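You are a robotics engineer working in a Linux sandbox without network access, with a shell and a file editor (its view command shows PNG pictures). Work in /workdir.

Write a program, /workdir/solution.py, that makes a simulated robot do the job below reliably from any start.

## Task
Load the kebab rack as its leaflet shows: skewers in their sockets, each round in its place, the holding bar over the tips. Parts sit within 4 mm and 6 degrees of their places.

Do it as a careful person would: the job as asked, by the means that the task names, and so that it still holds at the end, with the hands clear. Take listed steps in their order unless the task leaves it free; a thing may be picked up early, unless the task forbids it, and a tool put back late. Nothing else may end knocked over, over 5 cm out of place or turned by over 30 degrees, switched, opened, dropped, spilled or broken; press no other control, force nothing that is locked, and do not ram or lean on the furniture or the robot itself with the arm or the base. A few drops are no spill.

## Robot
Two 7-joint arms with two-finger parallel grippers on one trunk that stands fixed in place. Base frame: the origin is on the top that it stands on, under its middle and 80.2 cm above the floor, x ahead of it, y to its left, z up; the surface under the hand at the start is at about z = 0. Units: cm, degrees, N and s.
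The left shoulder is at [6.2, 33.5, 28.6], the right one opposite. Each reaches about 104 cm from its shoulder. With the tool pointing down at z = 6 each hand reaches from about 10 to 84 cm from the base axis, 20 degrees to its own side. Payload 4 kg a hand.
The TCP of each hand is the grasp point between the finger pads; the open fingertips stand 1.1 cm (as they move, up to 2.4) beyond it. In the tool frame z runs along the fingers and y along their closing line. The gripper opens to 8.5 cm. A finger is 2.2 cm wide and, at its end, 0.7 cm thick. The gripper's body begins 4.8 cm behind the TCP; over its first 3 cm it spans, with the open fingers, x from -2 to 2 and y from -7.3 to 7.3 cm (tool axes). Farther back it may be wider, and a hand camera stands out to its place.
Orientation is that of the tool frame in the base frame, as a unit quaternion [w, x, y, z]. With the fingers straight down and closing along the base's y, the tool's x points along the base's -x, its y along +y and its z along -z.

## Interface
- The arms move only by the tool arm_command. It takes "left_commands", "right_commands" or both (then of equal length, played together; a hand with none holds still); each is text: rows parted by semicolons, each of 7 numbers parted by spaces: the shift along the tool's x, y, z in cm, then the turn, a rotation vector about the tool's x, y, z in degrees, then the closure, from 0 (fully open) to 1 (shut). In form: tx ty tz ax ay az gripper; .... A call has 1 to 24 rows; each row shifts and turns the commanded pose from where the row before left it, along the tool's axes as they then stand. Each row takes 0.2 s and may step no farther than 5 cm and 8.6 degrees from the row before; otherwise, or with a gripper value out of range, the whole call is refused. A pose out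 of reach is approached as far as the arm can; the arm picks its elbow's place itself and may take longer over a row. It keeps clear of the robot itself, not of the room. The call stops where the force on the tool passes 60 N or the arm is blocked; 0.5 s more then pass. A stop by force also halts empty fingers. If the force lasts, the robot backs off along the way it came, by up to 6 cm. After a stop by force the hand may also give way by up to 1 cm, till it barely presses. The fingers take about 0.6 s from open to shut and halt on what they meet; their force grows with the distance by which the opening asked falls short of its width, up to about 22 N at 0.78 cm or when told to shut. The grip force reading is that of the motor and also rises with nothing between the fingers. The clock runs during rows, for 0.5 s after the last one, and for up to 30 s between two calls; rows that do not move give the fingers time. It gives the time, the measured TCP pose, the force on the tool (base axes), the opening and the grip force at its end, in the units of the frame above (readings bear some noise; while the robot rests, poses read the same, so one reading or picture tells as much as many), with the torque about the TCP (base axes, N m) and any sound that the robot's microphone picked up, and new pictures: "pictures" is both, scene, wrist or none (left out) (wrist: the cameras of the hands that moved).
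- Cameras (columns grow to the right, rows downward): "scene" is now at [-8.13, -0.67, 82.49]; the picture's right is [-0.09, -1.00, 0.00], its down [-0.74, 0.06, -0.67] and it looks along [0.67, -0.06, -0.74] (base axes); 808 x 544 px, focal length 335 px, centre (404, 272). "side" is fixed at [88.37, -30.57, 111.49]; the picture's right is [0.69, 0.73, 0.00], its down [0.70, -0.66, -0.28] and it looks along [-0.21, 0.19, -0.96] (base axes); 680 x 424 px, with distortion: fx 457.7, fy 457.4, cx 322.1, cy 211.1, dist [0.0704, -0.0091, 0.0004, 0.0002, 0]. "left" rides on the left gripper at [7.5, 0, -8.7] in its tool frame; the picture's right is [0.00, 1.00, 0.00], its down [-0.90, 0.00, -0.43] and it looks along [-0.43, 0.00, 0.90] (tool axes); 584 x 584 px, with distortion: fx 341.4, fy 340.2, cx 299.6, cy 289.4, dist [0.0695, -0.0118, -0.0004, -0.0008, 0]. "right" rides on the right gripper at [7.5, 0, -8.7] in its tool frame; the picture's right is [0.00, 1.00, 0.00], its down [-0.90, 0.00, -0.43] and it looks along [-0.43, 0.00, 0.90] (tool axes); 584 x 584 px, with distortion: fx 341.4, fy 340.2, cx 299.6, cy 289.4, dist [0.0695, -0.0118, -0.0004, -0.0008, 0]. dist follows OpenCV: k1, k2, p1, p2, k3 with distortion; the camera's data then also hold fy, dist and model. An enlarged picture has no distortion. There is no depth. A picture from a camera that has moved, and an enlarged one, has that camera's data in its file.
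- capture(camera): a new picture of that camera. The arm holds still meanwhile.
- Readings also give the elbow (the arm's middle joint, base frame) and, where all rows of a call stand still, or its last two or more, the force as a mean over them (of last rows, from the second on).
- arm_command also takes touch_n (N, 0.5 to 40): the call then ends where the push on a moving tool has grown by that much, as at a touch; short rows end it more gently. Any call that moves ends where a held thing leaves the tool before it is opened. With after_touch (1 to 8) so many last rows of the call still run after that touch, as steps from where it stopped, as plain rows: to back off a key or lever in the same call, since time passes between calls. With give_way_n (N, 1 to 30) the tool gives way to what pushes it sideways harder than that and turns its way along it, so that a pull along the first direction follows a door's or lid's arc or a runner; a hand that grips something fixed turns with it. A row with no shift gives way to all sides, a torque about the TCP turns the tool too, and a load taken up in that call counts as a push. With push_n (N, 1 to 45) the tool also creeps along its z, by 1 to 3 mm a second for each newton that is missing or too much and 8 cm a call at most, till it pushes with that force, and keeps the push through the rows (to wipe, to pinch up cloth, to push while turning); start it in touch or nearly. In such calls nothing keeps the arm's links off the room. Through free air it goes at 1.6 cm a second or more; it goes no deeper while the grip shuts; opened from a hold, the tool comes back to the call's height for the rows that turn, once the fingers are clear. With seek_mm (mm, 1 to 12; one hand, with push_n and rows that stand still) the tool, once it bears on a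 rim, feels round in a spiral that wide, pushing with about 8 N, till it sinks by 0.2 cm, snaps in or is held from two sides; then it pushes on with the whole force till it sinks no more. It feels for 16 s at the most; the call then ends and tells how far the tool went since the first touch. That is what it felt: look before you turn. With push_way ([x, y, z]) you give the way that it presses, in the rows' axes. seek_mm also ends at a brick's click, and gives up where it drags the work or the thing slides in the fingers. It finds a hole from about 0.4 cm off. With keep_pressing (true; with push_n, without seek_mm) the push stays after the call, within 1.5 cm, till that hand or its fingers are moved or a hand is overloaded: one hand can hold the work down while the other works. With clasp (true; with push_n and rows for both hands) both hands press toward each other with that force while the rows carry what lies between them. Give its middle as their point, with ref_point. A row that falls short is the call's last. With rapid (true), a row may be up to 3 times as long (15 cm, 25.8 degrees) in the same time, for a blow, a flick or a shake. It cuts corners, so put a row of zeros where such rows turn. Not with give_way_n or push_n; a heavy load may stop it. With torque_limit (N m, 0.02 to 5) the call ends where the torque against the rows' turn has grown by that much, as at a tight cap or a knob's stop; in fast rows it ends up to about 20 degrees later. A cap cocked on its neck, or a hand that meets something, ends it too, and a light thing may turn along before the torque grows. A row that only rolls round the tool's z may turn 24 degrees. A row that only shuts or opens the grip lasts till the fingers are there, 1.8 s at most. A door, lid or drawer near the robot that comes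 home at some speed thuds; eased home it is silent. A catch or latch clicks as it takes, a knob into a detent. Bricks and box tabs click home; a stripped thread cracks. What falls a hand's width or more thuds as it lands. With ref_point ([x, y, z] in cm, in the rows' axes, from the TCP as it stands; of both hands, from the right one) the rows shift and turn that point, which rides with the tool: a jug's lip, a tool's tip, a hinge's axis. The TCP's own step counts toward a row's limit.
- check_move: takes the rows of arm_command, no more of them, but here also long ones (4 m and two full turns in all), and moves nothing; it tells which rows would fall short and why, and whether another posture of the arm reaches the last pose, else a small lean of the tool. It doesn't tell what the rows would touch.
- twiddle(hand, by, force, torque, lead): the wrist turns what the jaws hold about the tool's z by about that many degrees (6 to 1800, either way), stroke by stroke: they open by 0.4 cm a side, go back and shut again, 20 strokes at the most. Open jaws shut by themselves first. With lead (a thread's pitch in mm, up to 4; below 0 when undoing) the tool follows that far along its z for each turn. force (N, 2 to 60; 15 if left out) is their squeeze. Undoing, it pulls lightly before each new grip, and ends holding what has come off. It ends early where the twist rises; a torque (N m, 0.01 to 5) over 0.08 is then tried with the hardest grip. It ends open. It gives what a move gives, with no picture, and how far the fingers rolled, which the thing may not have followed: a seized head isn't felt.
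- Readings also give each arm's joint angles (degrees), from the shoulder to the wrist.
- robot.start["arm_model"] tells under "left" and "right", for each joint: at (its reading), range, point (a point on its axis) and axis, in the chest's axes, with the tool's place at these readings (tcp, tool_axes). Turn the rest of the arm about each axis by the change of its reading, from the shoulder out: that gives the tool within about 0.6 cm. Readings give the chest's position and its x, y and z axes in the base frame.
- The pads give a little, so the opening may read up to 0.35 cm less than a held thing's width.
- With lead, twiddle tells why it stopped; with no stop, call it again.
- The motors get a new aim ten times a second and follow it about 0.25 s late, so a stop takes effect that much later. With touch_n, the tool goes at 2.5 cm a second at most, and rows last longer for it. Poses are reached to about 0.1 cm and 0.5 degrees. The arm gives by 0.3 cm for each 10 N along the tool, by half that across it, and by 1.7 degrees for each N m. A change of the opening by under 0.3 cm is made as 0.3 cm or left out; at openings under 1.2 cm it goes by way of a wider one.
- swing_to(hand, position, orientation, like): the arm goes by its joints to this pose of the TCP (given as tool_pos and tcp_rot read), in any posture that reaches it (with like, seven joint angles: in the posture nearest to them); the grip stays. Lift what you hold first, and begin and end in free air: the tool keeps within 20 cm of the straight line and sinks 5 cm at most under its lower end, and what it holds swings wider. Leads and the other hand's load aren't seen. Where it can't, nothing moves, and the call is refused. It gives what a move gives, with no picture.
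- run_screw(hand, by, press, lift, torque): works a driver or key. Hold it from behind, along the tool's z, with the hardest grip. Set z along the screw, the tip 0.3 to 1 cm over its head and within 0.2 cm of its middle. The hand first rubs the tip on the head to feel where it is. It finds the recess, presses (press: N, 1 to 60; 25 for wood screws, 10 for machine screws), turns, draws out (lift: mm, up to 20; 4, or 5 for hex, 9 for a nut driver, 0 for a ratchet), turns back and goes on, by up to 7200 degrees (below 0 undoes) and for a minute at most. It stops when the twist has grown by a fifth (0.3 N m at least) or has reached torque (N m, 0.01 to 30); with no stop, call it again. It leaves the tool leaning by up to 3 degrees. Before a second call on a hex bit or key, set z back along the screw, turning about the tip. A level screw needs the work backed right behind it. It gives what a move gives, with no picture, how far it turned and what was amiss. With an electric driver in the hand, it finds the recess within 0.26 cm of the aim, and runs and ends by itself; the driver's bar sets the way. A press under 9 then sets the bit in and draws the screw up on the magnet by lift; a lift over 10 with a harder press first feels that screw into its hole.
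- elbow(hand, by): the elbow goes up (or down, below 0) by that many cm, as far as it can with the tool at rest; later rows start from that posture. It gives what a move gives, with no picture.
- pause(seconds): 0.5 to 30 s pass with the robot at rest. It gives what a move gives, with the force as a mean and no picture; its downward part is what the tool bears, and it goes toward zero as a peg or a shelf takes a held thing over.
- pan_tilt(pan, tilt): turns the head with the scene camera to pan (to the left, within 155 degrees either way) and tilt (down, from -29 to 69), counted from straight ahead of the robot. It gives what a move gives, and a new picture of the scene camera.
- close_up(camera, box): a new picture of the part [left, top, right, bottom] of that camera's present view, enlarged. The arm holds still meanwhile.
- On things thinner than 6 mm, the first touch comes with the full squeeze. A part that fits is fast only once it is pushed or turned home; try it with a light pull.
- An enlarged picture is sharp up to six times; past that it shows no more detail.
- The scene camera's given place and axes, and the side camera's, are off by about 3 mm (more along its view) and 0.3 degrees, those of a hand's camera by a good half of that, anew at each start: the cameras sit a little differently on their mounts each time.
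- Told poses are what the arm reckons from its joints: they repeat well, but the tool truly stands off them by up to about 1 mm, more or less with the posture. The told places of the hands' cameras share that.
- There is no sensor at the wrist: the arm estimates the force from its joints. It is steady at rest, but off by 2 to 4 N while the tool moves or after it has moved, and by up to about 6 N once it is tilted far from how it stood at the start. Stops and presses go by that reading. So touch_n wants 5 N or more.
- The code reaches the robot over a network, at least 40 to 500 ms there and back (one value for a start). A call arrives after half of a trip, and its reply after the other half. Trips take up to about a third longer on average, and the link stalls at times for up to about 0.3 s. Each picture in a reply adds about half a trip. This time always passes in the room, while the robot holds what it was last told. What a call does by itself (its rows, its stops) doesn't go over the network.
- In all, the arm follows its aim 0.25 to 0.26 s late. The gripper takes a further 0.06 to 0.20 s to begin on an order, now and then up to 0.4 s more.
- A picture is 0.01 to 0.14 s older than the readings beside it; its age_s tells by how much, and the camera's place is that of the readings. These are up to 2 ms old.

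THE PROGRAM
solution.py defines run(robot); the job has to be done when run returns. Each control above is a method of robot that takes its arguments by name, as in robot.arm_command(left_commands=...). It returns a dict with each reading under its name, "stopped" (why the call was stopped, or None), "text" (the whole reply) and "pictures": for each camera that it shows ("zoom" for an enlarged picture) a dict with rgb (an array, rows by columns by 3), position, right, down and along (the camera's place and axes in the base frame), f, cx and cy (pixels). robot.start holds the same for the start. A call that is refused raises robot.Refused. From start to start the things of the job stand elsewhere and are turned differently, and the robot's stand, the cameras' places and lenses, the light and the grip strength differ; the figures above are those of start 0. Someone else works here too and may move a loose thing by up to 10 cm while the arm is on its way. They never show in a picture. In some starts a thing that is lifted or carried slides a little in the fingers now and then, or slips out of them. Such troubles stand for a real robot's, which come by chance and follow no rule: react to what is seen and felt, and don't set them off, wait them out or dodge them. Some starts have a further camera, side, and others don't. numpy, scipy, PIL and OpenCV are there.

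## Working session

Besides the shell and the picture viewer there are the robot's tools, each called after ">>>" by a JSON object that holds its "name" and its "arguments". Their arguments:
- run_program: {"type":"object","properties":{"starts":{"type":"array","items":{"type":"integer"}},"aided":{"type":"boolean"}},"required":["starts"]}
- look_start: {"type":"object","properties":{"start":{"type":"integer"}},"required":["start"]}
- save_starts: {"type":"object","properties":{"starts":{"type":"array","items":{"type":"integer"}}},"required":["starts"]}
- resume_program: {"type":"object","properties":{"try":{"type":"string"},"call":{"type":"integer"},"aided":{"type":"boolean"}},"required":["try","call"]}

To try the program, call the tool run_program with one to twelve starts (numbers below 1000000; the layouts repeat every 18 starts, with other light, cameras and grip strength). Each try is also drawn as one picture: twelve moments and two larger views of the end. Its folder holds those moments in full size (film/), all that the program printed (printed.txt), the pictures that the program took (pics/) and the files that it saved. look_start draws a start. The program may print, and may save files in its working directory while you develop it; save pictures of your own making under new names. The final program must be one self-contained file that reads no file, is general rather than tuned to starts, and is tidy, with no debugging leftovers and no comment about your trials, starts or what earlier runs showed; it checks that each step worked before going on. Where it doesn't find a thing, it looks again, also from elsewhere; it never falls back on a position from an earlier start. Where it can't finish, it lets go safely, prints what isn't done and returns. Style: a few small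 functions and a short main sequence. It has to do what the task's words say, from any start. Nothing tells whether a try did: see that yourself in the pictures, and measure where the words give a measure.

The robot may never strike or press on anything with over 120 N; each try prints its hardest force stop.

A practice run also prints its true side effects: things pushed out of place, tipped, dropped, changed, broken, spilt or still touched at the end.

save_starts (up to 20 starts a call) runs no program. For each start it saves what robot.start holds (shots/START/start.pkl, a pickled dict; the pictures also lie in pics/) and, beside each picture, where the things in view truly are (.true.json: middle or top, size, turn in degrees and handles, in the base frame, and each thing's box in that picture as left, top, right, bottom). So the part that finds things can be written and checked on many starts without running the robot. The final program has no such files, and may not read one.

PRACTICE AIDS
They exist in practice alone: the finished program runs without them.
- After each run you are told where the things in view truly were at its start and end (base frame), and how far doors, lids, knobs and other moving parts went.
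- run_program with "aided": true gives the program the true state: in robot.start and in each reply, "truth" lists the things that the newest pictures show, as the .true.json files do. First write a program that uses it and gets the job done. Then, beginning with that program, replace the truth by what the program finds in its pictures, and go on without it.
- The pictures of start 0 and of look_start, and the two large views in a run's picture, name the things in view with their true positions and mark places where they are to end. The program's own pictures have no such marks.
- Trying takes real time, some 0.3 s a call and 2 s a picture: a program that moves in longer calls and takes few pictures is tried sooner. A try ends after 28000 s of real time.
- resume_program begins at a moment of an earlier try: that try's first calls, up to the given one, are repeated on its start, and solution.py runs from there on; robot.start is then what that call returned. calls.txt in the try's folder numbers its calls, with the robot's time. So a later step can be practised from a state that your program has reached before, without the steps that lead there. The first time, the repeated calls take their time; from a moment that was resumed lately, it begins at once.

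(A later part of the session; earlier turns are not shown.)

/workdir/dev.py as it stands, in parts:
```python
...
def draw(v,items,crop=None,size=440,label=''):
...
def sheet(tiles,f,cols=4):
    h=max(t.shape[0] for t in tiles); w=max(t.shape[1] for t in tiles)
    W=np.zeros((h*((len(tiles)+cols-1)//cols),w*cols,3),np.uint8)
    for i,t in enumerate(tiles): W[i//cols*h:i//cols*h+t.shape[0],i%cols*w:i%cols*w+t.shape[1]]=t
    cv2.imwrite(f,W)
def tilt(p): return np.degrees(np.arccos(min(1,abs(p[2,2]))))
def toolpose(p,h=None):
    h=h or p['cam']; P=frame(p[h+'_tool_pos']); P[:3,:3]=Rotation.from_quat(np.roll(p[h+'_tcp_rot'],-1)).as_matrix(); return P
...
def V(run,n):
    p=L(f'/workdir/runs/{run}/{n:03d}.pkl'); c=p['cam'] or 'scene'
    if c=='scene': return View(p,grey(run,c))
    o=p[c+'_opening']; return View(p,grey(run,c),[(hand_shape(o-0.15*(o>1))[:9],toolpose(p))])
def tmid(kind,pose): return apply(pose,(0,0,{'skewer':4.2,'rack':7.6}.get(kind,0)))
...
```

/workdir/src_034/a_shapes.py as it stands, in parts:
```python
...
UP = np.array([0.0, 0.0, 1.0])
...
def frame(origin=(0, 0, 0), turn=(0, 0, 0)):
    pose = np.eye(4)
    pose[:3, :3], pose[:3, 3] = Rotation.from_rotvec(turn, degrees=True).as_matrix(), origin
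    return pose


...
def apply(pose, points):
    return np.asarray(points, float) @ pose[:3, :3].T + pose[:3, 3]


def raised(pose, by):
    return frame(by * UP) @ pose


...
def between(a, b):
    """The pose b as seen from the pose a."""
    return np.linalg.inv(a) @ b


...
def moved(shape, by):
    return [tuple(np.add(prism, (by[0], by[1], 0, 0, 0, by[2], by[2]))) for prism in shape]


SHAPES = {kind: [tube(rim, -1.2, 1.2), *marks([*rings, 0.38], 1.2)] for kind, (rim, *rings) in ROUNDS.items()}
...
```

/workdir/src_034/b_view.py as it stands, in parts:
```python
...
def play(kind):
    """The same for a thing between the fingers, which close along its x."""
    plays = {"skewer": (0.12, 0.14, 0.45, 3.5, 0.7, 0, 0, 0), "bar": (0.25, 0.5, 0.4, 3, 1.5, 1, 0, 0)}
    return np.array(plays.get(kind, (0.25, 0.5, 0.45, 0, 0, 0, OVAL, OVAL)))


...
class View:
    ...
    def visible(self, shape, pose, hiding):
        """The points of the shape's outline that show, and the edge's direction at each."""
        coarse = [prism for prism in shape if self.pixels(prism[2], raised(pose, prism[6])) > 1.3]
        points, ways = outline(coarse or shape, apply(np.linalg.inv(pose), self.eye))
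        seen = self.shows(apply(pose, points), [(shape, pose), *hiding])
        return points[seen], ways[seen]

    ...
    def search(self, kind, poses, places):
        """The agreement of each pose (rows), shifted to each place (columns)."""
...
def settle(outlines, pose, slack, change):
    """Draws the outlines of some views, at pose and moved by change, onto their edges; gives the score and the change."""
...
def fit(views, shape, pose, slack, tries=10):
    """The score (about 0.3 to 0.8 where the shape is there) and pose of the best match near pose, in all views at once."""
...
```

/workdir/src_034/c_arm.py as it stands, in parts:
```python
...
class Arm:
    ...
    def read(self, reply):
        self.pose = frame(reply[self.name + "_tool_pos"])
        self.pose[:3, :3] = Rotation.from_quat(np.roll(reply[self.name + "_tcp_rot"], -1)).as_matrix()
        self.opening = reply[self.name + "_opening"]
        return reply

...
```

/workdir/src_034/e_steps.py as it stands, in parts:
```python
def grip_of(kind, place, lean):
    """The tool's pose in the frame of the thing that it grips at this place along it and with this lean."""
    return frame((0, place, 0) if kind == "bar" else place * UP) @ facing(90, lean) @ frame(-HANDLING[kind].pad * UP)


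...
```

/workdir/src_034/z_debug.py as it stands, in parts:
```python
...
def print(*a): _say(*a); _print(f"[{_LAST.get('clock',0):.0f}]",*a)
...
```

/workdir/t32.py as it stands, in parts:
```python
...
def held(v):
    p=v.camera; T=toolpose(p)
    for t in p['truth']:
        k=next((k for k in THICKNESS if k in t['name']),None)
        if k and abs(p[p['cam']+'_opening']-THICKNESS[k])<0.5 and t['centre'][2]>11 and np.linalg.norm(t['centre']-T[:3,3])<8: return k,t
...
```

View /workdir/v/s1.png

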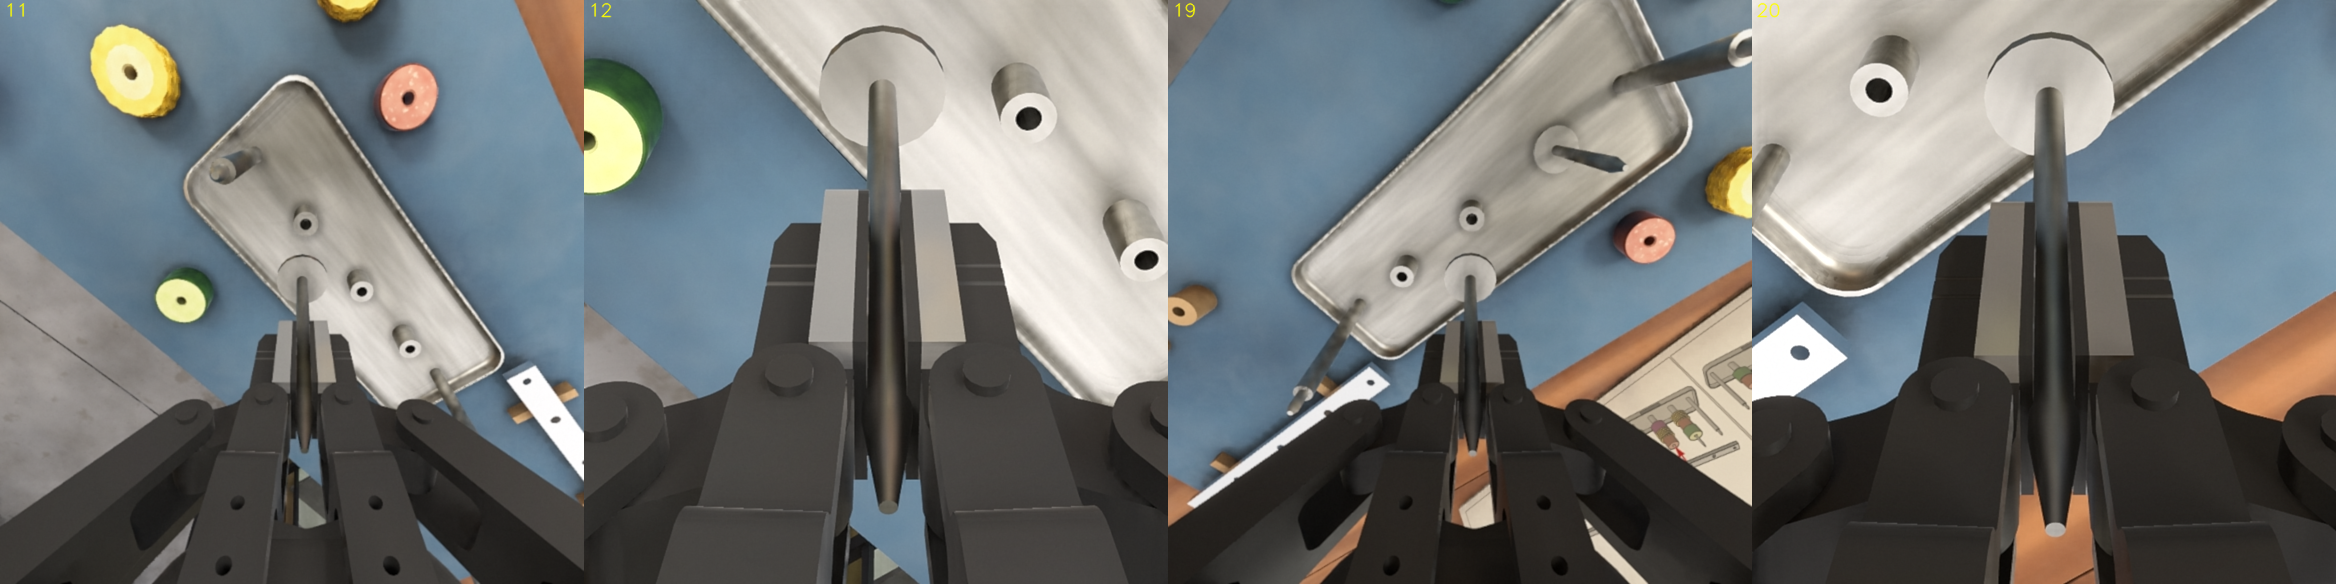

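View /workdir/v/show.png

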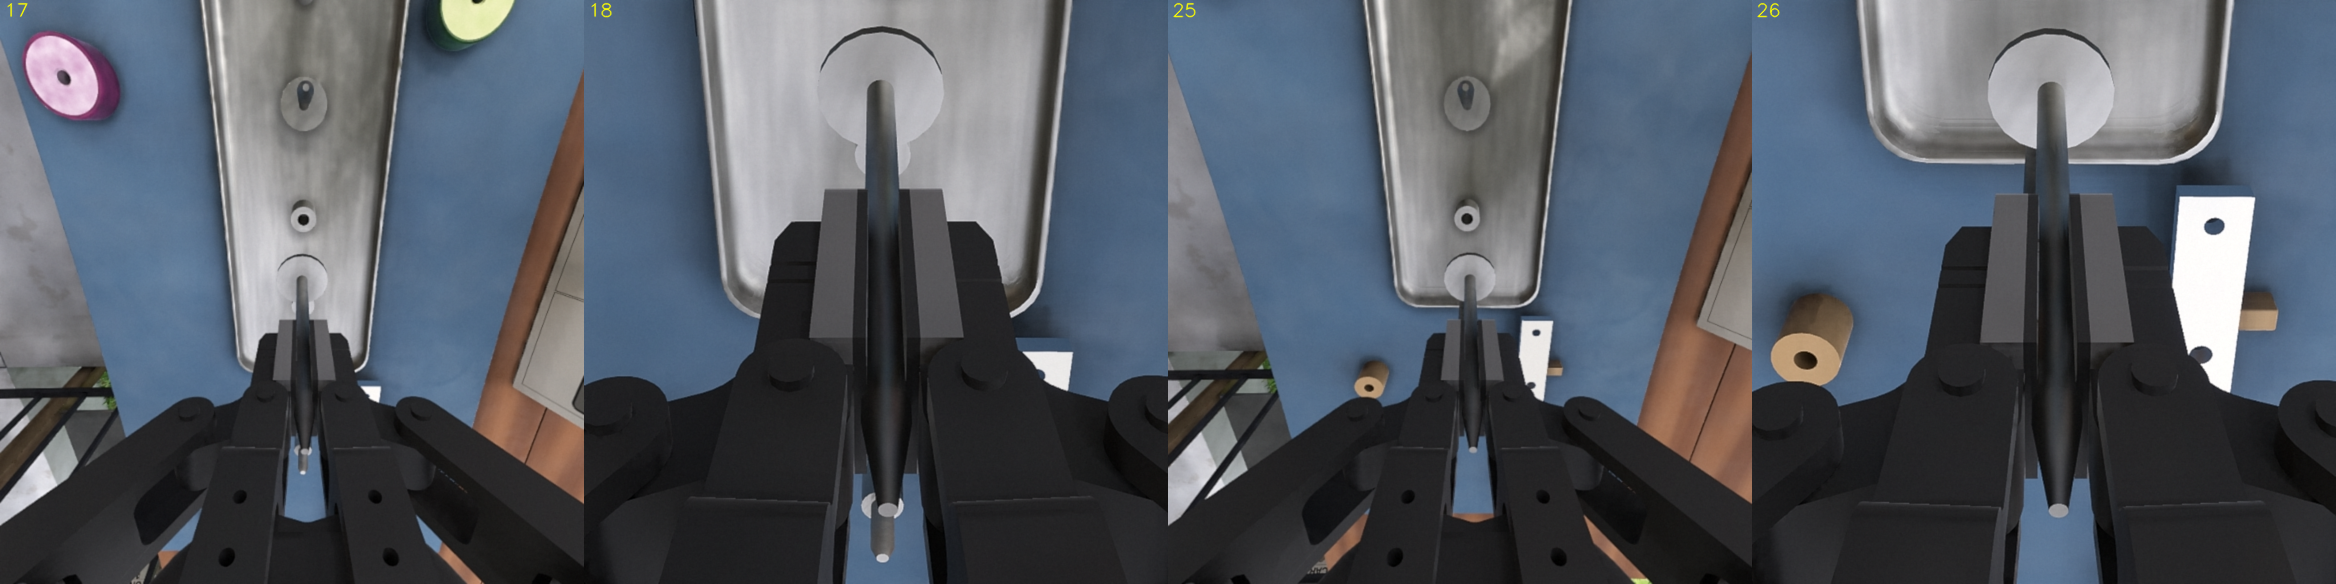

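```bash
cd /workdir && cat dev.py; cat t41.py; cat t31.py | head -40
```

```text
import pickle,glob,cv2,numpy as np,time,json
exec(''.join(open(f).read() for f in sorted(glob.glob('/workdir/src/[a-y]_*.py'))))
np.set_printoptions(precision=2,suppress=True,linewidth=160)
def L(f):
    p=pickle.load(open(f,'rb'))
    if p['rgb'].ndim<3: p['rgb']=cv2.imdecode(p['rgb'],1)
    return p
def draw(v,items,crop=None,size=440,label=''):
    im=v.camera['rgb'][:,:,::-1]
    uvs=[v.project(apply(pose,v.visible(shape,pose,v.hiding)[0])) for shape,pose in items]
    allv=np.vstack(uvs) if uvs else np.zeros((0,2))
    if crop is None:
        if len(allv)==0: allv=np.array([[0,0],im.shape[1::-1]])
        c=(allv.min(0)+allv.max(0))/2; h=max((allv.max(0)-allv.min(0)).max()/2*1.25,20); crop=(c[0]-h,c[1]-h,2*h,2*h)
    s=size/crop[2]
    M=np.array([[s,0,-(crop[0]-.5)*s-.5],[0,s,-(crop[1]-.5)*s-.5]])
    out=cv2.warpAffine(im,M,(size,int(crop[3]*s)),flags=cv2.INTER_CUBIC)
    for k,uv in enumerate(uvs):
        for p in (uv-crop[:2])*s-.5: cv2.circle(out,(int(p[0]*16),int(p[1]*16)),18,[(0,0,255),(0,255,0),(255,0,255)][k%3],-1,cv2.LINE_AA,4)
    cv2.putText(out,label,(3,14),0,0.45,(0,255,255),1,cv2.LINE_AA)
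    return out
def sheet(tiles,f,cols=4):
    h=max(t.shape[0] for t in tiles); w=max(t.shape[1] for t in tiles)
    W=np.zeros((h*((len(tiles)+cols-1)//cols),w*cols,3),np.uint8)
    for i,t in enumerate(tiles): W[i//cols*h:i//cols*h+t.shape[0],i%cols*w:i%cols*w+t.shape[1]]=t
    cv2.imwrite(f,W)
def tilt(p): return np.degrees(np.arccos(min(1,abs(p[2,2]))))
def toolpose(p,h=None):
    h=h or p['cam']; P=frame(p[h+'_tool_pos']); P[:3,:3]=Rotation.from_quat(np.roll(p[h+'_tcp_rot'],-1)).as_matrix(); return P
def handview(p):
    o=p[p['cam']+'_opening']; return View(p,[(hand_shape(o-0.15*(o>1))[:9],toolpose(p))])
def truerack(run):
    for f in sorted(glob.glob(f'/workdir/runs/{run}/*.pkl')):
        for t in pickle.load(open(f,'rb'))['truth']:
            if t['name']=='kebab rack': return outward(frame((*t['centre'][:2],0),(t['yaw']-90)*UP))
def loaded(p,rack):
    sh=list(SHAPES['rack'])
    for kind,slot in SLOTS:
        c=apply(rack@slot,(0,0,4.2*(kind=='skewer')))
        if any(kind in t['name'] and np.linalg.norm(t['centre']-c)<0.6 for t in p['truth']):
            sh+=[(x,y+slot[1,3],*s,lo+slot[2,3],hi+slot[2,3]) for x,y,*s,lo,hi in SHAPES[kind]]
    return sh
_G={}
def grey(run,cam):
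    if (run,cam) not in _G:
        px=cv2.imread(sorted(glob.glob(f'/workdir/runs/*_{run.split("_")[1]}/pics/000_{cam}.png'))[0])[:,:,::-1].reshape(-1,3)+.5; _G[run,cam]=np.float32(np.median(px/px[:,1:2],0))
    return _G[run,cam]
def V(run,n):
    p=L(f'/workdir/runs/{run}/{n:03d}.pkl'); c=p['cam'] or 'scene'
    if c=='scene': return View(p,grey(run,c))
    o=p[c+'_opening']; return View(p,grey(run,c),[(hand_shape(o-0.15*(o>1))[:9],toolpose(p))])
def tmid(kind,pose): return apply(pose,(0,0,{'skewer':4.2,'rack':7.6}.get(kind,0)))
def terr(v,kind,pose):
    c=[t for t in v.camera['truth'] if kind in t['name']]
    if not c: return np.full(3,99.),None
    t=min(c,key=lambda t:np.linalg.norm(t['centre']-tmid(kind,pose))); return tmid(kind,pose)-t['centre'],t.get('tilt')
def skpose(t,flip=0):
    a=np.radians(t['yaw']-90+180*flip); tl=np.radians(t['tilt'])
    z=np.array([np.cos(a)*np.sin(tl),np.sin(a)*np.sin(tl),np.cos(tl)]); x=unit(np.cross(UP,z)); P=np.eye(4)
    P[:3,:3]=np.c_[x,np.cross(z,x),z]; P[:3,3]=np.array(t['centre'])-4.2*z; return P
def lyingin(v): return [t for t in v.camera['truth'] if 'skewer' in t['name'] and t['tilt']>40 and t['centre'][2]<6]
def known(v,run,but=None):
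    """shapes and poses of the things at their ordinary places, from the truth"""
    out=[]; rack=truerack(run)
    for t in v.camera['truth']:
        c=np.array(t['centre'],float); nm=t['name']
        if nm=='kebab rack': rack=outward(frame((*c[:2],0),(t['yaw']-90)*UP))
        if but is not None and np.linalg.norm(c-but)<0.8: continue
        if 'skewer' in nm and t['tilt']<5 and c[2]<8: out.append((SHAPES['held up'],frame(c-4.2*UP)))
        elif 'round' in nm and t['tilt']%180<5 and c[2]<3.5: out.append((SHAPES[nm.split()[0]],frame(c)))
        elif 'bar' in nm and t['tilt']<5 and c[2]<5: out.append((SHAPES['bar'],frame(c,(t['yaw']-90)*UP)))
    return out,rack,loaded(v.camera,rack)
PAIRS=[('024_start127',12,11),('024_start127',14,13),('024_start127',28,27),('024_start127',30,29),('024_start127',19,18),
('024_start13',12,11),('024_start13',14,13),('024_start13',25,24),('024_start13',27,26),('024_start13',32,31),('024_start13',34,33),('024_start13',37,36),('024_start13',39,38),('024_start13',47,46),('024_start13',49,48),('024_start13',51,50),('024_start13',55,54),
('024_start24',12,11),('024_start24',14,13),('024_start24',16,15),('024_start24',18,17),('024_start24',33,32),('024_start24',35,34),('024_start24',37,36),
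('024_start35',12,11),('024_start35',14,13),('024_start35',25,24),('024_start35',42,41)]
"""the new gauge on saved pictures"""
from t32 import *
import sys,dev
C=[]
for run in sorted(glob.glob('runs/031_*')+glob.glob('runs/024_*')):
    run=run[5:]; last=None; lean=None
    for l in open(f'runs/{run}/log.txt'):
        m=re.search(r'PLAN \d+s (\w+).* lean (\d+)',l)
        if m: kind,lean=m[1],int(m[2])
        m=re.search(r'fit #(\d+) (skewer|hole|bar)',l)
        if m and int(m[1])!=last and lean is not None:
            last=int(m[1]); p=pickle.load(open(f'runs/{run}/{last:03d}.pkl','rb'))
            if run[:3]=='024' and not(kind=='skewer' and lean>30): continue
            if m[2]=='bar' and p[p['cam']+'_opening']<3: C.append((run,last,last,lean))
            elif m[2]!='bar' and p['f']>400: C.append((run,last-1,last,lean))
class A: pass
of=dev.fit; log=[]
def spy(*a,**k): o=of(*a,**k); log.append(o[0]); return o
dev.fit=spy
for run,n,n2,lean in C[int(sys.argv[1])::2]:
    v=V(run,n); T=toolpose(v.camera); h=held(v)
    if not h: continue
    k,t=h; L_=np.degrees(np.arcsin(T[2,0])); place={'skewer':7.4,'bar':0}.get(k,0.7)
    if k=='skewer' and lean>30: place=min((3,5,7),key=lambda q:np.linalg.norm(tmid('skewer',T@np.linalg.inv(grip_of('skewer',q,L_)))-t['centre']))
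    a=A(); a.pose=T; a.load=Thing(k,np.linalg.inv(grip_of(k,place,L_))); a.look=lambda box:V(run,n2); log.clear(); t0=time.time()
    try: dev.gauge(a,v)
    except Mishap: print(run,n,'FAIL',log); continue
    p=T@a.load.pose; e=tmid(k,p)-t['centre']
    flag='WIDE' if log[0]>log[1]+0.04 else ''
    if flag or k in('bar',) or np.linalg.norm(e[:2])>0.35 or abs(tilt(p)-min(t['tilt'],180-t['tilt']))>2.5: print(run[9:],n,k[:3],f"L{L_:.0f} true t{t['tilt']} got t{tilt(p):.0f}",e.round(1),np.round(log,2),flag,f'{time.time()-t0:.1f}s',flush=True)
"""where do held things truly sit in the fingers (per picture)?"""
from dev import *
import sys
for run in sorted(glob.glob(f'runs/{sys.argv[1]}_*')):
    out=[]; last=None
    for f in sorted(glob.glob(run+'/*.pkl')):
        p=pickle.load(open(f,'rb')); c=p['cam']
        if c not in('left','right'): continue
        T=toolpose(p,c)
        for t in p['truth']:
            k=next((k for k in THICKNESS if k in t['name']),None)
            if k and abs(p[c+'_opening']-THICKNESS[k])<0.5 and t['centre'][2]>9 and T[2,3]>15:
                r=apply(np.linalg.inv(T),t['centre'])
                if np.linalg.norm(r)<(9 if k=='skewer' else 4) and abs(r[1])<0.6:
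                    s=f"{k[:2]}{r[0]:.1f},{r[2]:.1f}t{min(t['tilt'],180-t['tilt'])}"
                    if s!=last: out.append(s)
                    last=s
    print(run[5:],' '.join(out))
```

```bash
cd /workdir && head -30 t32.py; cat > t42.py <<'EOF'
from dev import *
import dev,sys
for run,n in (('034_start181',11),('034_start192',17),('034_start181',19)):
    v,z=V(run,n),V(run,n+1); T=toolpose(v.camera)
    load=np.linalg.inv(grip_of('skewer',7.4,0))
    pads=apply(np.linalg.inv(load),0.8*UP); shape,pose=moved(SHAPES['gripped'],-pads),T@load@frame(pads)
    for tries in (0,10,30,60):
        if tries==0:
            o=[(z,*z.visible(shape,pose,z.hiding))]; s,c=settle(o,pose,play('skewer'),np.zeros(8)); print(run,n,'plain',round(s,2),c)
            s,c=settle(o,pose,play('skewer'),np.array([.14,0,0,0,0,0,0,0])); print(run,n,'plain+',round(s,2),c)
            continue
        t0=time.time(); s,p=fit([z],shape,pose,play('skewer'),tries=tries); print(run,n,tries,round(s,2),between(pose,p)[:3,3],round(tilt(p),1),round(time.time()-t0,1))
    if n!=19:
        sheet([draw(z,[(shape,p)],size=700)],f'v/g{n}.png',1)
EOF
OMP_NUM_THREADS=1 python t42.py
```

```text
from dev import *
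import re
def held(v):
    p=v.camera; T=toolpose(p)
    for t in p['truth']:
        k=next((k for k in THICKNESS if k in t['name']),None)
        if k and abs(p[p['cam']+'_opening']-THICKNESS[k])<0.5 and t['centre'][2]>11 and np.linalg.norm(t['centre']-T[:3,3])<8: return k,t
def prior(run,n):
    f=[f for f in sorted(glob.glob(f'runs/{run}/plan*.st')) if int(f[-6:-3])<n][-1]; return pickle.load(open(f,'rb'))[0]
if __name__=='__main__':
  T=[]
  for run,n in (('031_start182',29),('031_start183',35),('031_start183',52),('031_start187',35),('031_start187',67),('031_start187',94)):
    v=V(run,n); rack=truerack(run); st=prior(run,n); sh=st['loaded']; k,t=held(v); v.hiding.append((SHAPES[k],frame(t['centre'])))
    for name,p0 in (('prior',st['rack']),('true',rack)):
        s,p=fit([v],sh,p0,slack('rack',p0)); e=between(rack,p); e0=between(rack,p0)
        print(run,n,name,e0[:3,3],round(azimuth(e0[:3,0]),1),'->',round(s,2),e[:3,3],round(azimuth(e[:3,0]),1))
    pts,ways=v.visible(sh,p,v.hiding); off,clear,_,sup,nor=v.pull(pts,ways,p,2.5)
    im=cv2.resize(v.camera['rgb'][:,:,::-1],None,fx=2,fy=2,interpolation=cv2.INTER_CUBIC); uv=v.project(apply(p,pts))*2-.5
    for q,s_,c in zip(uv,sup,clear): cv2.circle(im,tuple(int(x) for x in q),2,(0,255,0) if s_*c>0.3 else (0,0,255) if s_*c<-0.1 else (255,0,0),-1)
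    T.append(im[:760,360:940])
  sheet(T[:3]+T[3:],'v/show.png',3)
034_start181 11 plain 0.37 [-0.06 -0.12 -0.    1.21 -1.64 -0.   -0.    0.  ]
034_start181 11 plain+ 0.6 [ 0.14  0.08 -0.16 -0.88 -0.01 -0.    0.    0.  ]
034_start181 11 10 0.52 [ 0.2  -0.32  0.12] 4.0 0.2
034_start181 11 30 0.52 [ 0.2  -0.32  0.12] 4.0 0.4
034_start181 11 60 0.52 [ 0.2  -0.32  0.12] 4.0 0.7
034_start192 17 plain 0.37 [ 0.03  0.01 -0.1   0.22 -1.45 -0.   -0.   -0.  ]
034_start192 17 plain+ 0.47 [ 0.19 -0.04 -0.14  0.5  -0.1  -0.   -0.   -0.  ]
034_start192 17 10 0.5 [ 0.18 -0.36 -0.09] 3.2 0.1
034_start192 17 30 0.49 [ 0.18 -0.35 -0.08] 3.2 0.4
034_start192 17 60 0.5 [ 0.18 -0.36 -0.09] 3.2 0.7
034_start181 19 plain 0.44 [ 0.03  0.23  0.02 -1.08 -1.33 -0.    0.    0.  ]
034_start181 19 plain+ 0.76 [ 0.17  0.12  0.   -0.28 -0.13  0.   -0.   -0.  ]
034_start181 19 10 0.76 [0.17 0.12 0.  ] 0.2 0.1
034_start181 19 30 0.76 [0.17 0.12 0.  ] 0.2 0.4
034_start181 19 60 0.76 [0.17 0.12 0.  ] 0.2 0.7
```

```bash
cd /workdir && cat > t43.py <<'EOF'
"""skewer gauge variants on saved pictures"""
from t32 import *
import sys,dev
C=[]
for run in sorted(glob.glob('runs/034_*')+glob.glob('runs/031_*')):
    run=run[5:]; last=None; lean=None
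    for l in open(f'runs/{run}/log.txt'):
        m=re.search(r'PLAN \d+s (\w+).* lean (\d+)',l)
        if m: kind,lean=m[1],int(m[2])
        m=re.search(r'fit #(\d+) (skewer|gripped)',l)
        if m and int(m[1])!=last and lean is not None:
            last=int(m[1]); p=pickle.load(open(f'runs/{run}/{last:03d}.pkl','rb'))
            if p['f']>400: C.append((run,last-1,last,lean))
for run,n,n2,lean in C[int(sys.argv[1])::2]:
    v=V(run,n); T=toolpose(v.camera); h=held(v)
    if not h or h[0]!='skewer': continue
    k,t=h; L_=np.degrees(np.arcsin(T[2,0])); place=7.4
    if lean>30: continue
    L_=min((0,10,-10,17),key=lambda q:abs(q-L_)) if lean else 0
    load=np.linalg.inv(grip_of(k,place,L_)); z=V(run,n2)
    pads=apply(np.linalg.inv(load),0.8*UP); shape,pose=moved(SHAPES['gripped'],-pads),T@load@frame(pads)
    wide=play(k)*(1,3,3,3,1,1,1,1)
    sw,slid=fit([v],shape,raised(pose,-wide[2]),wide,tries=60); sn,pn=fit([v],shape,pose,play(k),tries=30)
    flag='W' if sw>1.3*sn else ' '
    if sw>1.3*sn: pose=slid
    out=[]
    for sl in (play(k),play(k)*(1.5,1,.5,.2,1,1,1,1)):
        s,p=fit([z],shape,pose,sl,tries=30); e=tmid(k,p@frame(-pads))-t['centre']
        out.append(f"{s:.2f} t{np.degrees(np.linalg.norm(Rotation.from_matrix(p[:3,:3].T@(T@load)[:3,:3]).as_rotvec())):.1f} T{tilt(p):.1f} {e.round(1)}")
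    print(run[9:],n,flag,f"L{L_:.0f} true t{t['tilt']} |",' | '.join(out),flush=True)
EOF
(OMP_NUM_THREADS=1 python t43.py 0 > v/a0.txt &  OMP_NUM_THREADS=1 python t43.py 1 > v/a1.txt; wait); cat v/a0.txt v/a1.txt | sed 's/  */ /g;s/\[ /[/g' | sort -k6,6 -k1,1 | cut -c1-110
```

```text
173 11 W L10 true t0 | 0.70 t0.2 T0.6 [0.1 0. 0.6] | 0.69 t0.2 T0.7 [0.1 0. 0.5]
188 17 W L0 true t0 | 0.88 t0.4 T0.3 [-0. 0. 0.2] | 0.87 t0.4 T0.3 [-0. 0. 0.2]
185 11 W L0 true t12 | 0.25 t21.2 T20.7 [0. 0.7 0.2] | 0.32 t20.7 T20.2 [0. 0.7 0.2]
184 19 W L0 true t14 | 0.31 t19.5 T17.4 [0.1 0.3 0.3] | 0.63 t16.2 T14.2 [0.1 0.2 -0.2]
184 17 W L0 true t16 | 0.60 t16.0 T15.7 [0.1 0.2 -0.1] | 0.63 t15.9 T15.5 [0.1 0.2 -0. ]
184 21 W L0 true t17 | 0.22 t26.0 T26.5 [0.2 0.5 0.9] | 0.21 t22.4 T22.8 [0.2 0.4 0.4]
180 11 W L10 true t18 | 0.83 t17.7 T17.7 [0.1 -0.1 0.1] | 0.83 t17.7 T17.7 [0.1 -0.1 0.1]
181 23 W L0 true t5 | 0.81 t4.3 T4.8 [-0.3 0.1 -0.1] | 0.81 t4.4 T4.9 [-0.3 0.1 -0.1]
173 17 L10 true t0 | 0.68 t0.4 T0.4 [0.2 -0. 0.7] | 0.69 t0.4 T0.3 [0.2 -0. 0.6]
173 23 L10 true t1 | 0.66 t0.1 T0.5 [0.1 -0.1 0.7] | 0.66 t0.1 T0.5 [0.1 -0.1 0.7]
175 11 L0 true t0 | 0.50 t1.2 T0.7 [0.1 -0.1 0.5] | 0.49 t1.0 T0.6 [0.1 -0.2 0.5]
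175 17 L-10 true t0 | 0.69 t0.1 T0.2 [-0. -0.3 0.5] | 0.66 t0.3 T0.3 [-0. -0.3 0.5]
175 23 L-10 true t0 | 0.78 t0.2 T0.1 [-0. -0.3 0.5] | 0.78 t0.2 T0.2 [-0. -0.3 0.5]
176 11 L10 true t0 | 0.55 t0.5 T0.4 [0.2 -0. 0.2] | 0.54 t0.4 T0.3 [0.1 -0. 0.2]
176 17 L10 true t0 | 0.60 t0.6 T0.7 [0.2 -0. 0.2] | 0.65 t0.3 T0.4 [0.1 0. 0.1]
176 23 L0 true t0 | 0.69 t0.4 T0.1 [0.1 -0.2 0.1] | 0.59 t0.4 T0.8 [0.1 -0.1 0.1]
180 11 L10 true t0 | 0.68 t0.4 T0.2 [0.1 -0.1 0.2] | 0.67 t0.4 T0.2 [0.1 -0.1 0.2]
180 17 L10 true t0 | 0.67 t0.2 T0.2 [0.2 -0.1 0.2] | 0.67 t0.1 T0.1 [0.2 -0.1 0.2]
180 23 L10 true t0 | 0.47 t0.7 T0.7 [0.1 -0.2 0.3] | 0.48 t0.6 T0.6 [0.1 -0.2 0.3]
181 11 L0 true t0 | 0.52 t3.3 T4.0 [-0. 0.2 0.3] | 0.60 t0.8 T0.4 [-0.1 0.1 0. ]
181 11 L0 true t0 | 0.55 t2.2 T2.3 [-0.1 0.2 0.1] | 0.51 t2.0 T2.1 [-0.1 0.2 0.1]
181 13 L0 true t4 | 0.53 t0.7 T4.1 [-0.2 0.1 0. ] | 0.56 t0.7 T4.1 [-0.2 0.1 0. ]
181 17 L0 true t0 | 0.62 t1.4 T1.6 [-0.1 0.1 -0. ] | 0.62 t1.4 T1.6 [-0.1 0.1 -0. ]
181 19 L0 true t0 | 0.76 t0.3 T0.2 [-0.2 -0.1 0. ] | 0.77 t0.3 T0.2 [-0.2 -0.1 -0. ]
181 25 L0 true t0 | 0.73 t0.2 T0.3 [-0.3 -0. -0.1] | 0.73 t0.2 T0.3 [-0.3 -0. -0.1]
182 11 L0 true t0 | 0.56 t0.4 T0.5 [0.1 0.1 -0.2] | 0.56 t0.4 T0.5 [0.1 0.1 -0.2]
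182 17 L0 true t0 | 0.63 t1.2 T0.9 [0.1 0.2 -0.1] | 0.63 t1.2 T0.8 [0.1 0.2 -0.1]
182 23 L0 true t0 | 0.73 t0.3 T0.4 [0. 0.2 -0.3] | 0.73 t0.3 T0.4 [0. 0.2 -0.3]
183 11 L0 true t0 | 0.81 t0.7 T0.7 [0. 0.2 0.2] | 0.81 t0.6 T0.6 [0. 0.2 0.2]
183 17 L0 true t0 | 0.71 t0.1 T0.4 [0. 0.2 0.2] | 0.71 t0.1 T0.4 [0. 0.2 0.2]
183 23 L0 true t0 | 0.81 t0.3 T0.2 [-0.1 0.3 0.1] | 0.82 t0.3 T0.2 [-0.1 0.3 0.1]
184 11 L0 true t0 | 0.48 t1.2 T1.3 [0.1 0.2 0. ] | 0.40 t2.0 T2.1 [0.1 0.2 0.1]
184 11 L0 true t0 | 0.64 t0.2 T0.1 [0.1 0.1 -0.1] | 0.64 t0.2 T0.1 [0.1 0.1 -0.1]
184 17 L0 true t0 | 0.75 t0.3 T0.1 [0.1 0.1 -0.1] | 0.75 t0.3 T0.1 [0.1 0.1 -0.1]
184 23 L0 true t0 | 0.72 t0.4 T0.2 [-0. 0.1 -0.1] | 0.72 t0.4 T0.3 [-0. 0.1 -0.1]
185 11 L0 true t0 | 0.73 t0.6 T0.4 [-0.1 0.3 -0.3] | 0.72 t0.5 T0.3 [-0.1 0.3 -0.3]
185 17 L0 true t0 | 0.74 t0.2 T0.5 [-0.1 0.3 -0.3] | 0.74 t0.2 T0.5 [-0.1 0.3 -0.3]
185 23 L0 true t0 | 0.78 t0.3 T0.1 [-0.1 0.2 -0.2] | 0.78 t0.3 T0.1 [-0.1 0.2 -0.2]
186 11 L0 true t0 | 0.73 t0.3 T0.5 [-0.1 -0.1 0.2] | 0.74 t0.3 T0.5 [-0.1 -0.1 0.2]
186 17 L0 true t0 | 0.76 t0.2 T0.1 [0.1 -0. 0.2] | 0.76 t0.2 T0.1 [0.1 -0. 0.2]
186 23 L0 true t0 | 0.69 t0.3 T0.2 [-0. -0.1 0.2] | 0.69 t0.3 T0.2 [-0. -0.1 0.2]
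187 11 L10 true t0 | 0.55 t1.2 T1.2 [-0.1 -0.1 0.4] | 0.57 t0.7 T0.8 [-0.1 -0. 0.3]
187 17 L0 true t0 | 0.54 t1.4 T1.7 [-0. 0. 0.2] | 0.54 t1.4 T1.7 [-0. 0. 0.2]
187 23 L0 true t0 | 0.77 t0.3 T0.7 [-0.1 0. 0.1] | 0.77 t0.3 T0.7 [-0.1 0. 0.1]
188 11 L0 true t0 | 0.79 t0.2 T0.4 [-0.1 0.1 0.2] | 0.79 t0.1 T0.4 [-0.1 0.1 0.2]
188 11 L0 true t0 | 0.82 t0.5 T0.6 [-0.1 0.1 0.2] | 0.82 t0.5 T0.6 [-0.1 0.1 0.2]
188 23 L0 true t1 | 0.84 t0.4 T0.4 [-0.1 -0. 0.2] | 0.84 t0.4 T0.4 [-0.1 -0. 0.2]
188 50 L0 true t0 | 0.75 t0.3 T0.5 [-0.1 0.1 0.1] | 0.75 t0.3 T0.4 [-0.1 0.1 0.1]
189 11 L0 true t0 | 0.51 t2.0 T2.3 [-0.2 -0. 0.6] | 0.50 t1.8 T2.1 [-0.2 -0. 0.6]
189 17 L0 true t0 | 0.72 t0.0 T0.3 [-0.2 -0.2 0.4] | 0.73 t0.1 T0.3 [-0.2 -0.2 0.4]
189 23 L0 true t1 | 0.71 t0.2 T0.7 [-0.1 -0.2 0.4] | 0.71 t0.2 T0.7 [-0.1 -0.2 0.4]
190 11 L0 true t0 | 0.68 t0.2 T0.2 [0.1 0.1 -0.2] | 0.68 t0.2 T0.2 [0.1 0.1 -0.2]
190 17 L0 true t1 | 0.68 t0.1 T0.2 [0. 0.1 -0.3] | 0.68 t0.1 T0.2 [0. 0.1 -0.2]
190 23 L0 true t0 | 0.79 t0.1 T0.2 [0.1 0.1 -0.3] | 0.79 t0.1 T0.2 [0.1 0.1 -0.3]
191 11 L10 true t1 | 0.62 t0.6 T0.9 [0. 0. 0.1] | 0.62 t0.6 T0.9 [-0. 0. 0.1]
191 17 L10 true t0 | 0.62 t0.5 T0.4 [-0.1 0.1 0.1] | 0.63 t0.4 T0.3 [-0.1 0.1 0.1]
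191 23 L0 true t0 | 0.79 t0.2 T0.1 [-0. -0.1 0.1] | 0.79 t0.2 T0.1 [-0. -0.1 0.1]
192 11 L0 true t0 | 0.68 t0.4 T0.4 [-0.1 0.2 -0.2] | 0.68 t0.4 T0.4 [-0.1 0.2 -0.2]
192 17 L0 true t0 | 0.49 t3.2 T3.2 [-0.2 0.3 -0.1] | 0.43 t2.8 T2.7 [-0.2 0.2 0. ]
192 19 L0 true t6 | 0.45 t0.1 T3.5 [-0.1 0.3 -0.2] | 0.45 t0.2 T3.5 [-0.1 0.3 -0.2]
192 25 L0 true t0 | 0.78 t0.0 T0.4 [-0.2 0.1 -0.1] | 0.78 t0.0 T0.4 [-0.2 0.1 -0.1]
193 11 L0 true t0 | 0.60 t0.5 T0.6 [0. 0.3 0.1] | 0.60 t0.4 T0.6 [0. 0.3 0.1]
193 17 L-10 true t0 | 0.58 t0.3 T0.6 [0. 0.3 -0. ] | 0.56 t0.3 T0.6 [0. 0.3 -0. ]
193 23 L-10 true t0 | 0.67 t0.6 T0.4 [0. 0.3 0.1] | 0.66 t0.5 T0.3 [0. 0.3 0.1]
194 11 L10 true t0 | 0.59 t0.1 T0.2 [0.1 -0.2 0.1] | 0.59 t0.1 T0.2 [0.1 -0.2 0.1]
194 17 L10 true t0 | 0.64 t0.5 T0.3 [0.1 -0.2 0.1] | 0.64 t0.4 T0.2 [0.1 -0.2 0.1]
194 23 L10 true t0 | 0.60 t0.1 T0.3 [0.1 -0.3 0.1] | 0.62 t0.1 T0.3 [0.1 -0.3 0. ]
195 11 L0 true t0 | 0.53 t3.3 T3.5 [0. 0.1 0.3] | 0.62 t0.7 T0.5 [-0. -0.1 0.1]
195 17 L0 true t0 | 0.65 t0.2 T0.8 [-0. -0.1 0.1] | 0.65 t0.2 T0.8 [-0. -0.1 0.1]
195 23 L0 true t0 | 0.69 t0.5 T0.1 [0. 0. 0.1] | 0.68 t0.5 T0.1 [0. 0.1 0.1]
```

```bash
cd /workdir && python - <<'EOF'
s=open('t43.py').read()
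s=s.replace("for sl in (play(k),play(k)*(1.5,1,.5,.2,1,1,1,1)):","for sl in (play(k),play(k)*(1.5,1,1,1,1,1,1,1),play(k)*(1.5,1,.7,.6,.6,1,1,1),play(k)*(1.5,1,.5,.2,1,1,1,1)):")
s=s.replace("""out.append(f"{s:.2f} t{np.degrees(np.linalg.norm(Rotation.from_matrix(p[:3,:3].T@(T@load)[:3,:3]).as_rotvec())):.1f} T{tilt(p):.1f} {e.round(1)}")""","""out.append(f"{s:.2f} {abs(tilt(p)-t['tilt']):.1f}")""")
open('t44.py','w').write(s)
EOF
(OMP_NUM_THREADS=1 python t44.py 0 > v/a0.txt &  OMP_NUM_THREADS=1 python t44.py 1 > v/a1.txt; wait); cat v/a0.txt v/a1.txt | python -c "
import sys,numpy as np
R=[]
for l in sys.stdin:
    a=np.array([[float(x) for x in p.split()] for p in l.split('|')[1:]]); R.append(a)
    if a[:,1].max()>1.5: print(l.strip())
R=np.array(R); print(R.mean(0),(R[:,:,1]>1.5).sum(0))"
```

```text
181 11   L0 true t0 | 0.55 2.3 | 0.55 2.3 | 0.55 2.3 | 0.51 2.1
184 21 W L0 true t17 | 0.22 9.5 | 0.22 9.5 | 0.22 9.3 | 0.21 5.8
187 17   L0 true t0 | 0.54 1.7 | 0.54 1.7 | 0.50 1.7 | 0.54 1.7
189 11   L0 true t0 | 0.51 2.3 | 0.51 2.3 | 0.51 2.3 | 0.50 2.1
192 17   L0 true t0 | 0.49 3.2 | 0.50 3.1 | 0.49 3.1 | 0.43 2.7
181 17   L0 true t0 | 0.62 1.6 | 0.62 1.6 | 0.59 1.6 | 0.62 1.6
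184 11   L0 true t0 | 0.48 1.3 | 0.48 1.3 | 0.42 2.6 | 0.40 2.1
184 19 W L0 true t14 | 0.31 3.4 | 0.12 3.5 | 0.63 0.2 | 0.63 0.2
185 11 W L0 true t12 | 0.25 8.7 | 0.25 8.7 | 0.32 8.3 | 0.32 8.2
181 11   L0 true t0 | 0.52 4.0 | 0.53 4.0 | 0.52 4.0 | 0.60 0.4
192 19   L0 true t6 | 0.45 2.5 | 0.45 2.5 | 0.45 2.5 | 0.45 2.5
195 11   L0 true t0 | 0.53 3.5 | 0.52 2.7 | 0.52 2.7 | 0.62 0.5
[[0.65257143 0.94714286]
 [0.65114286 0.93714286]
 [0.655      0.90571429]
 [0.65757143 0.73571429]] [11 11 11  9]
```

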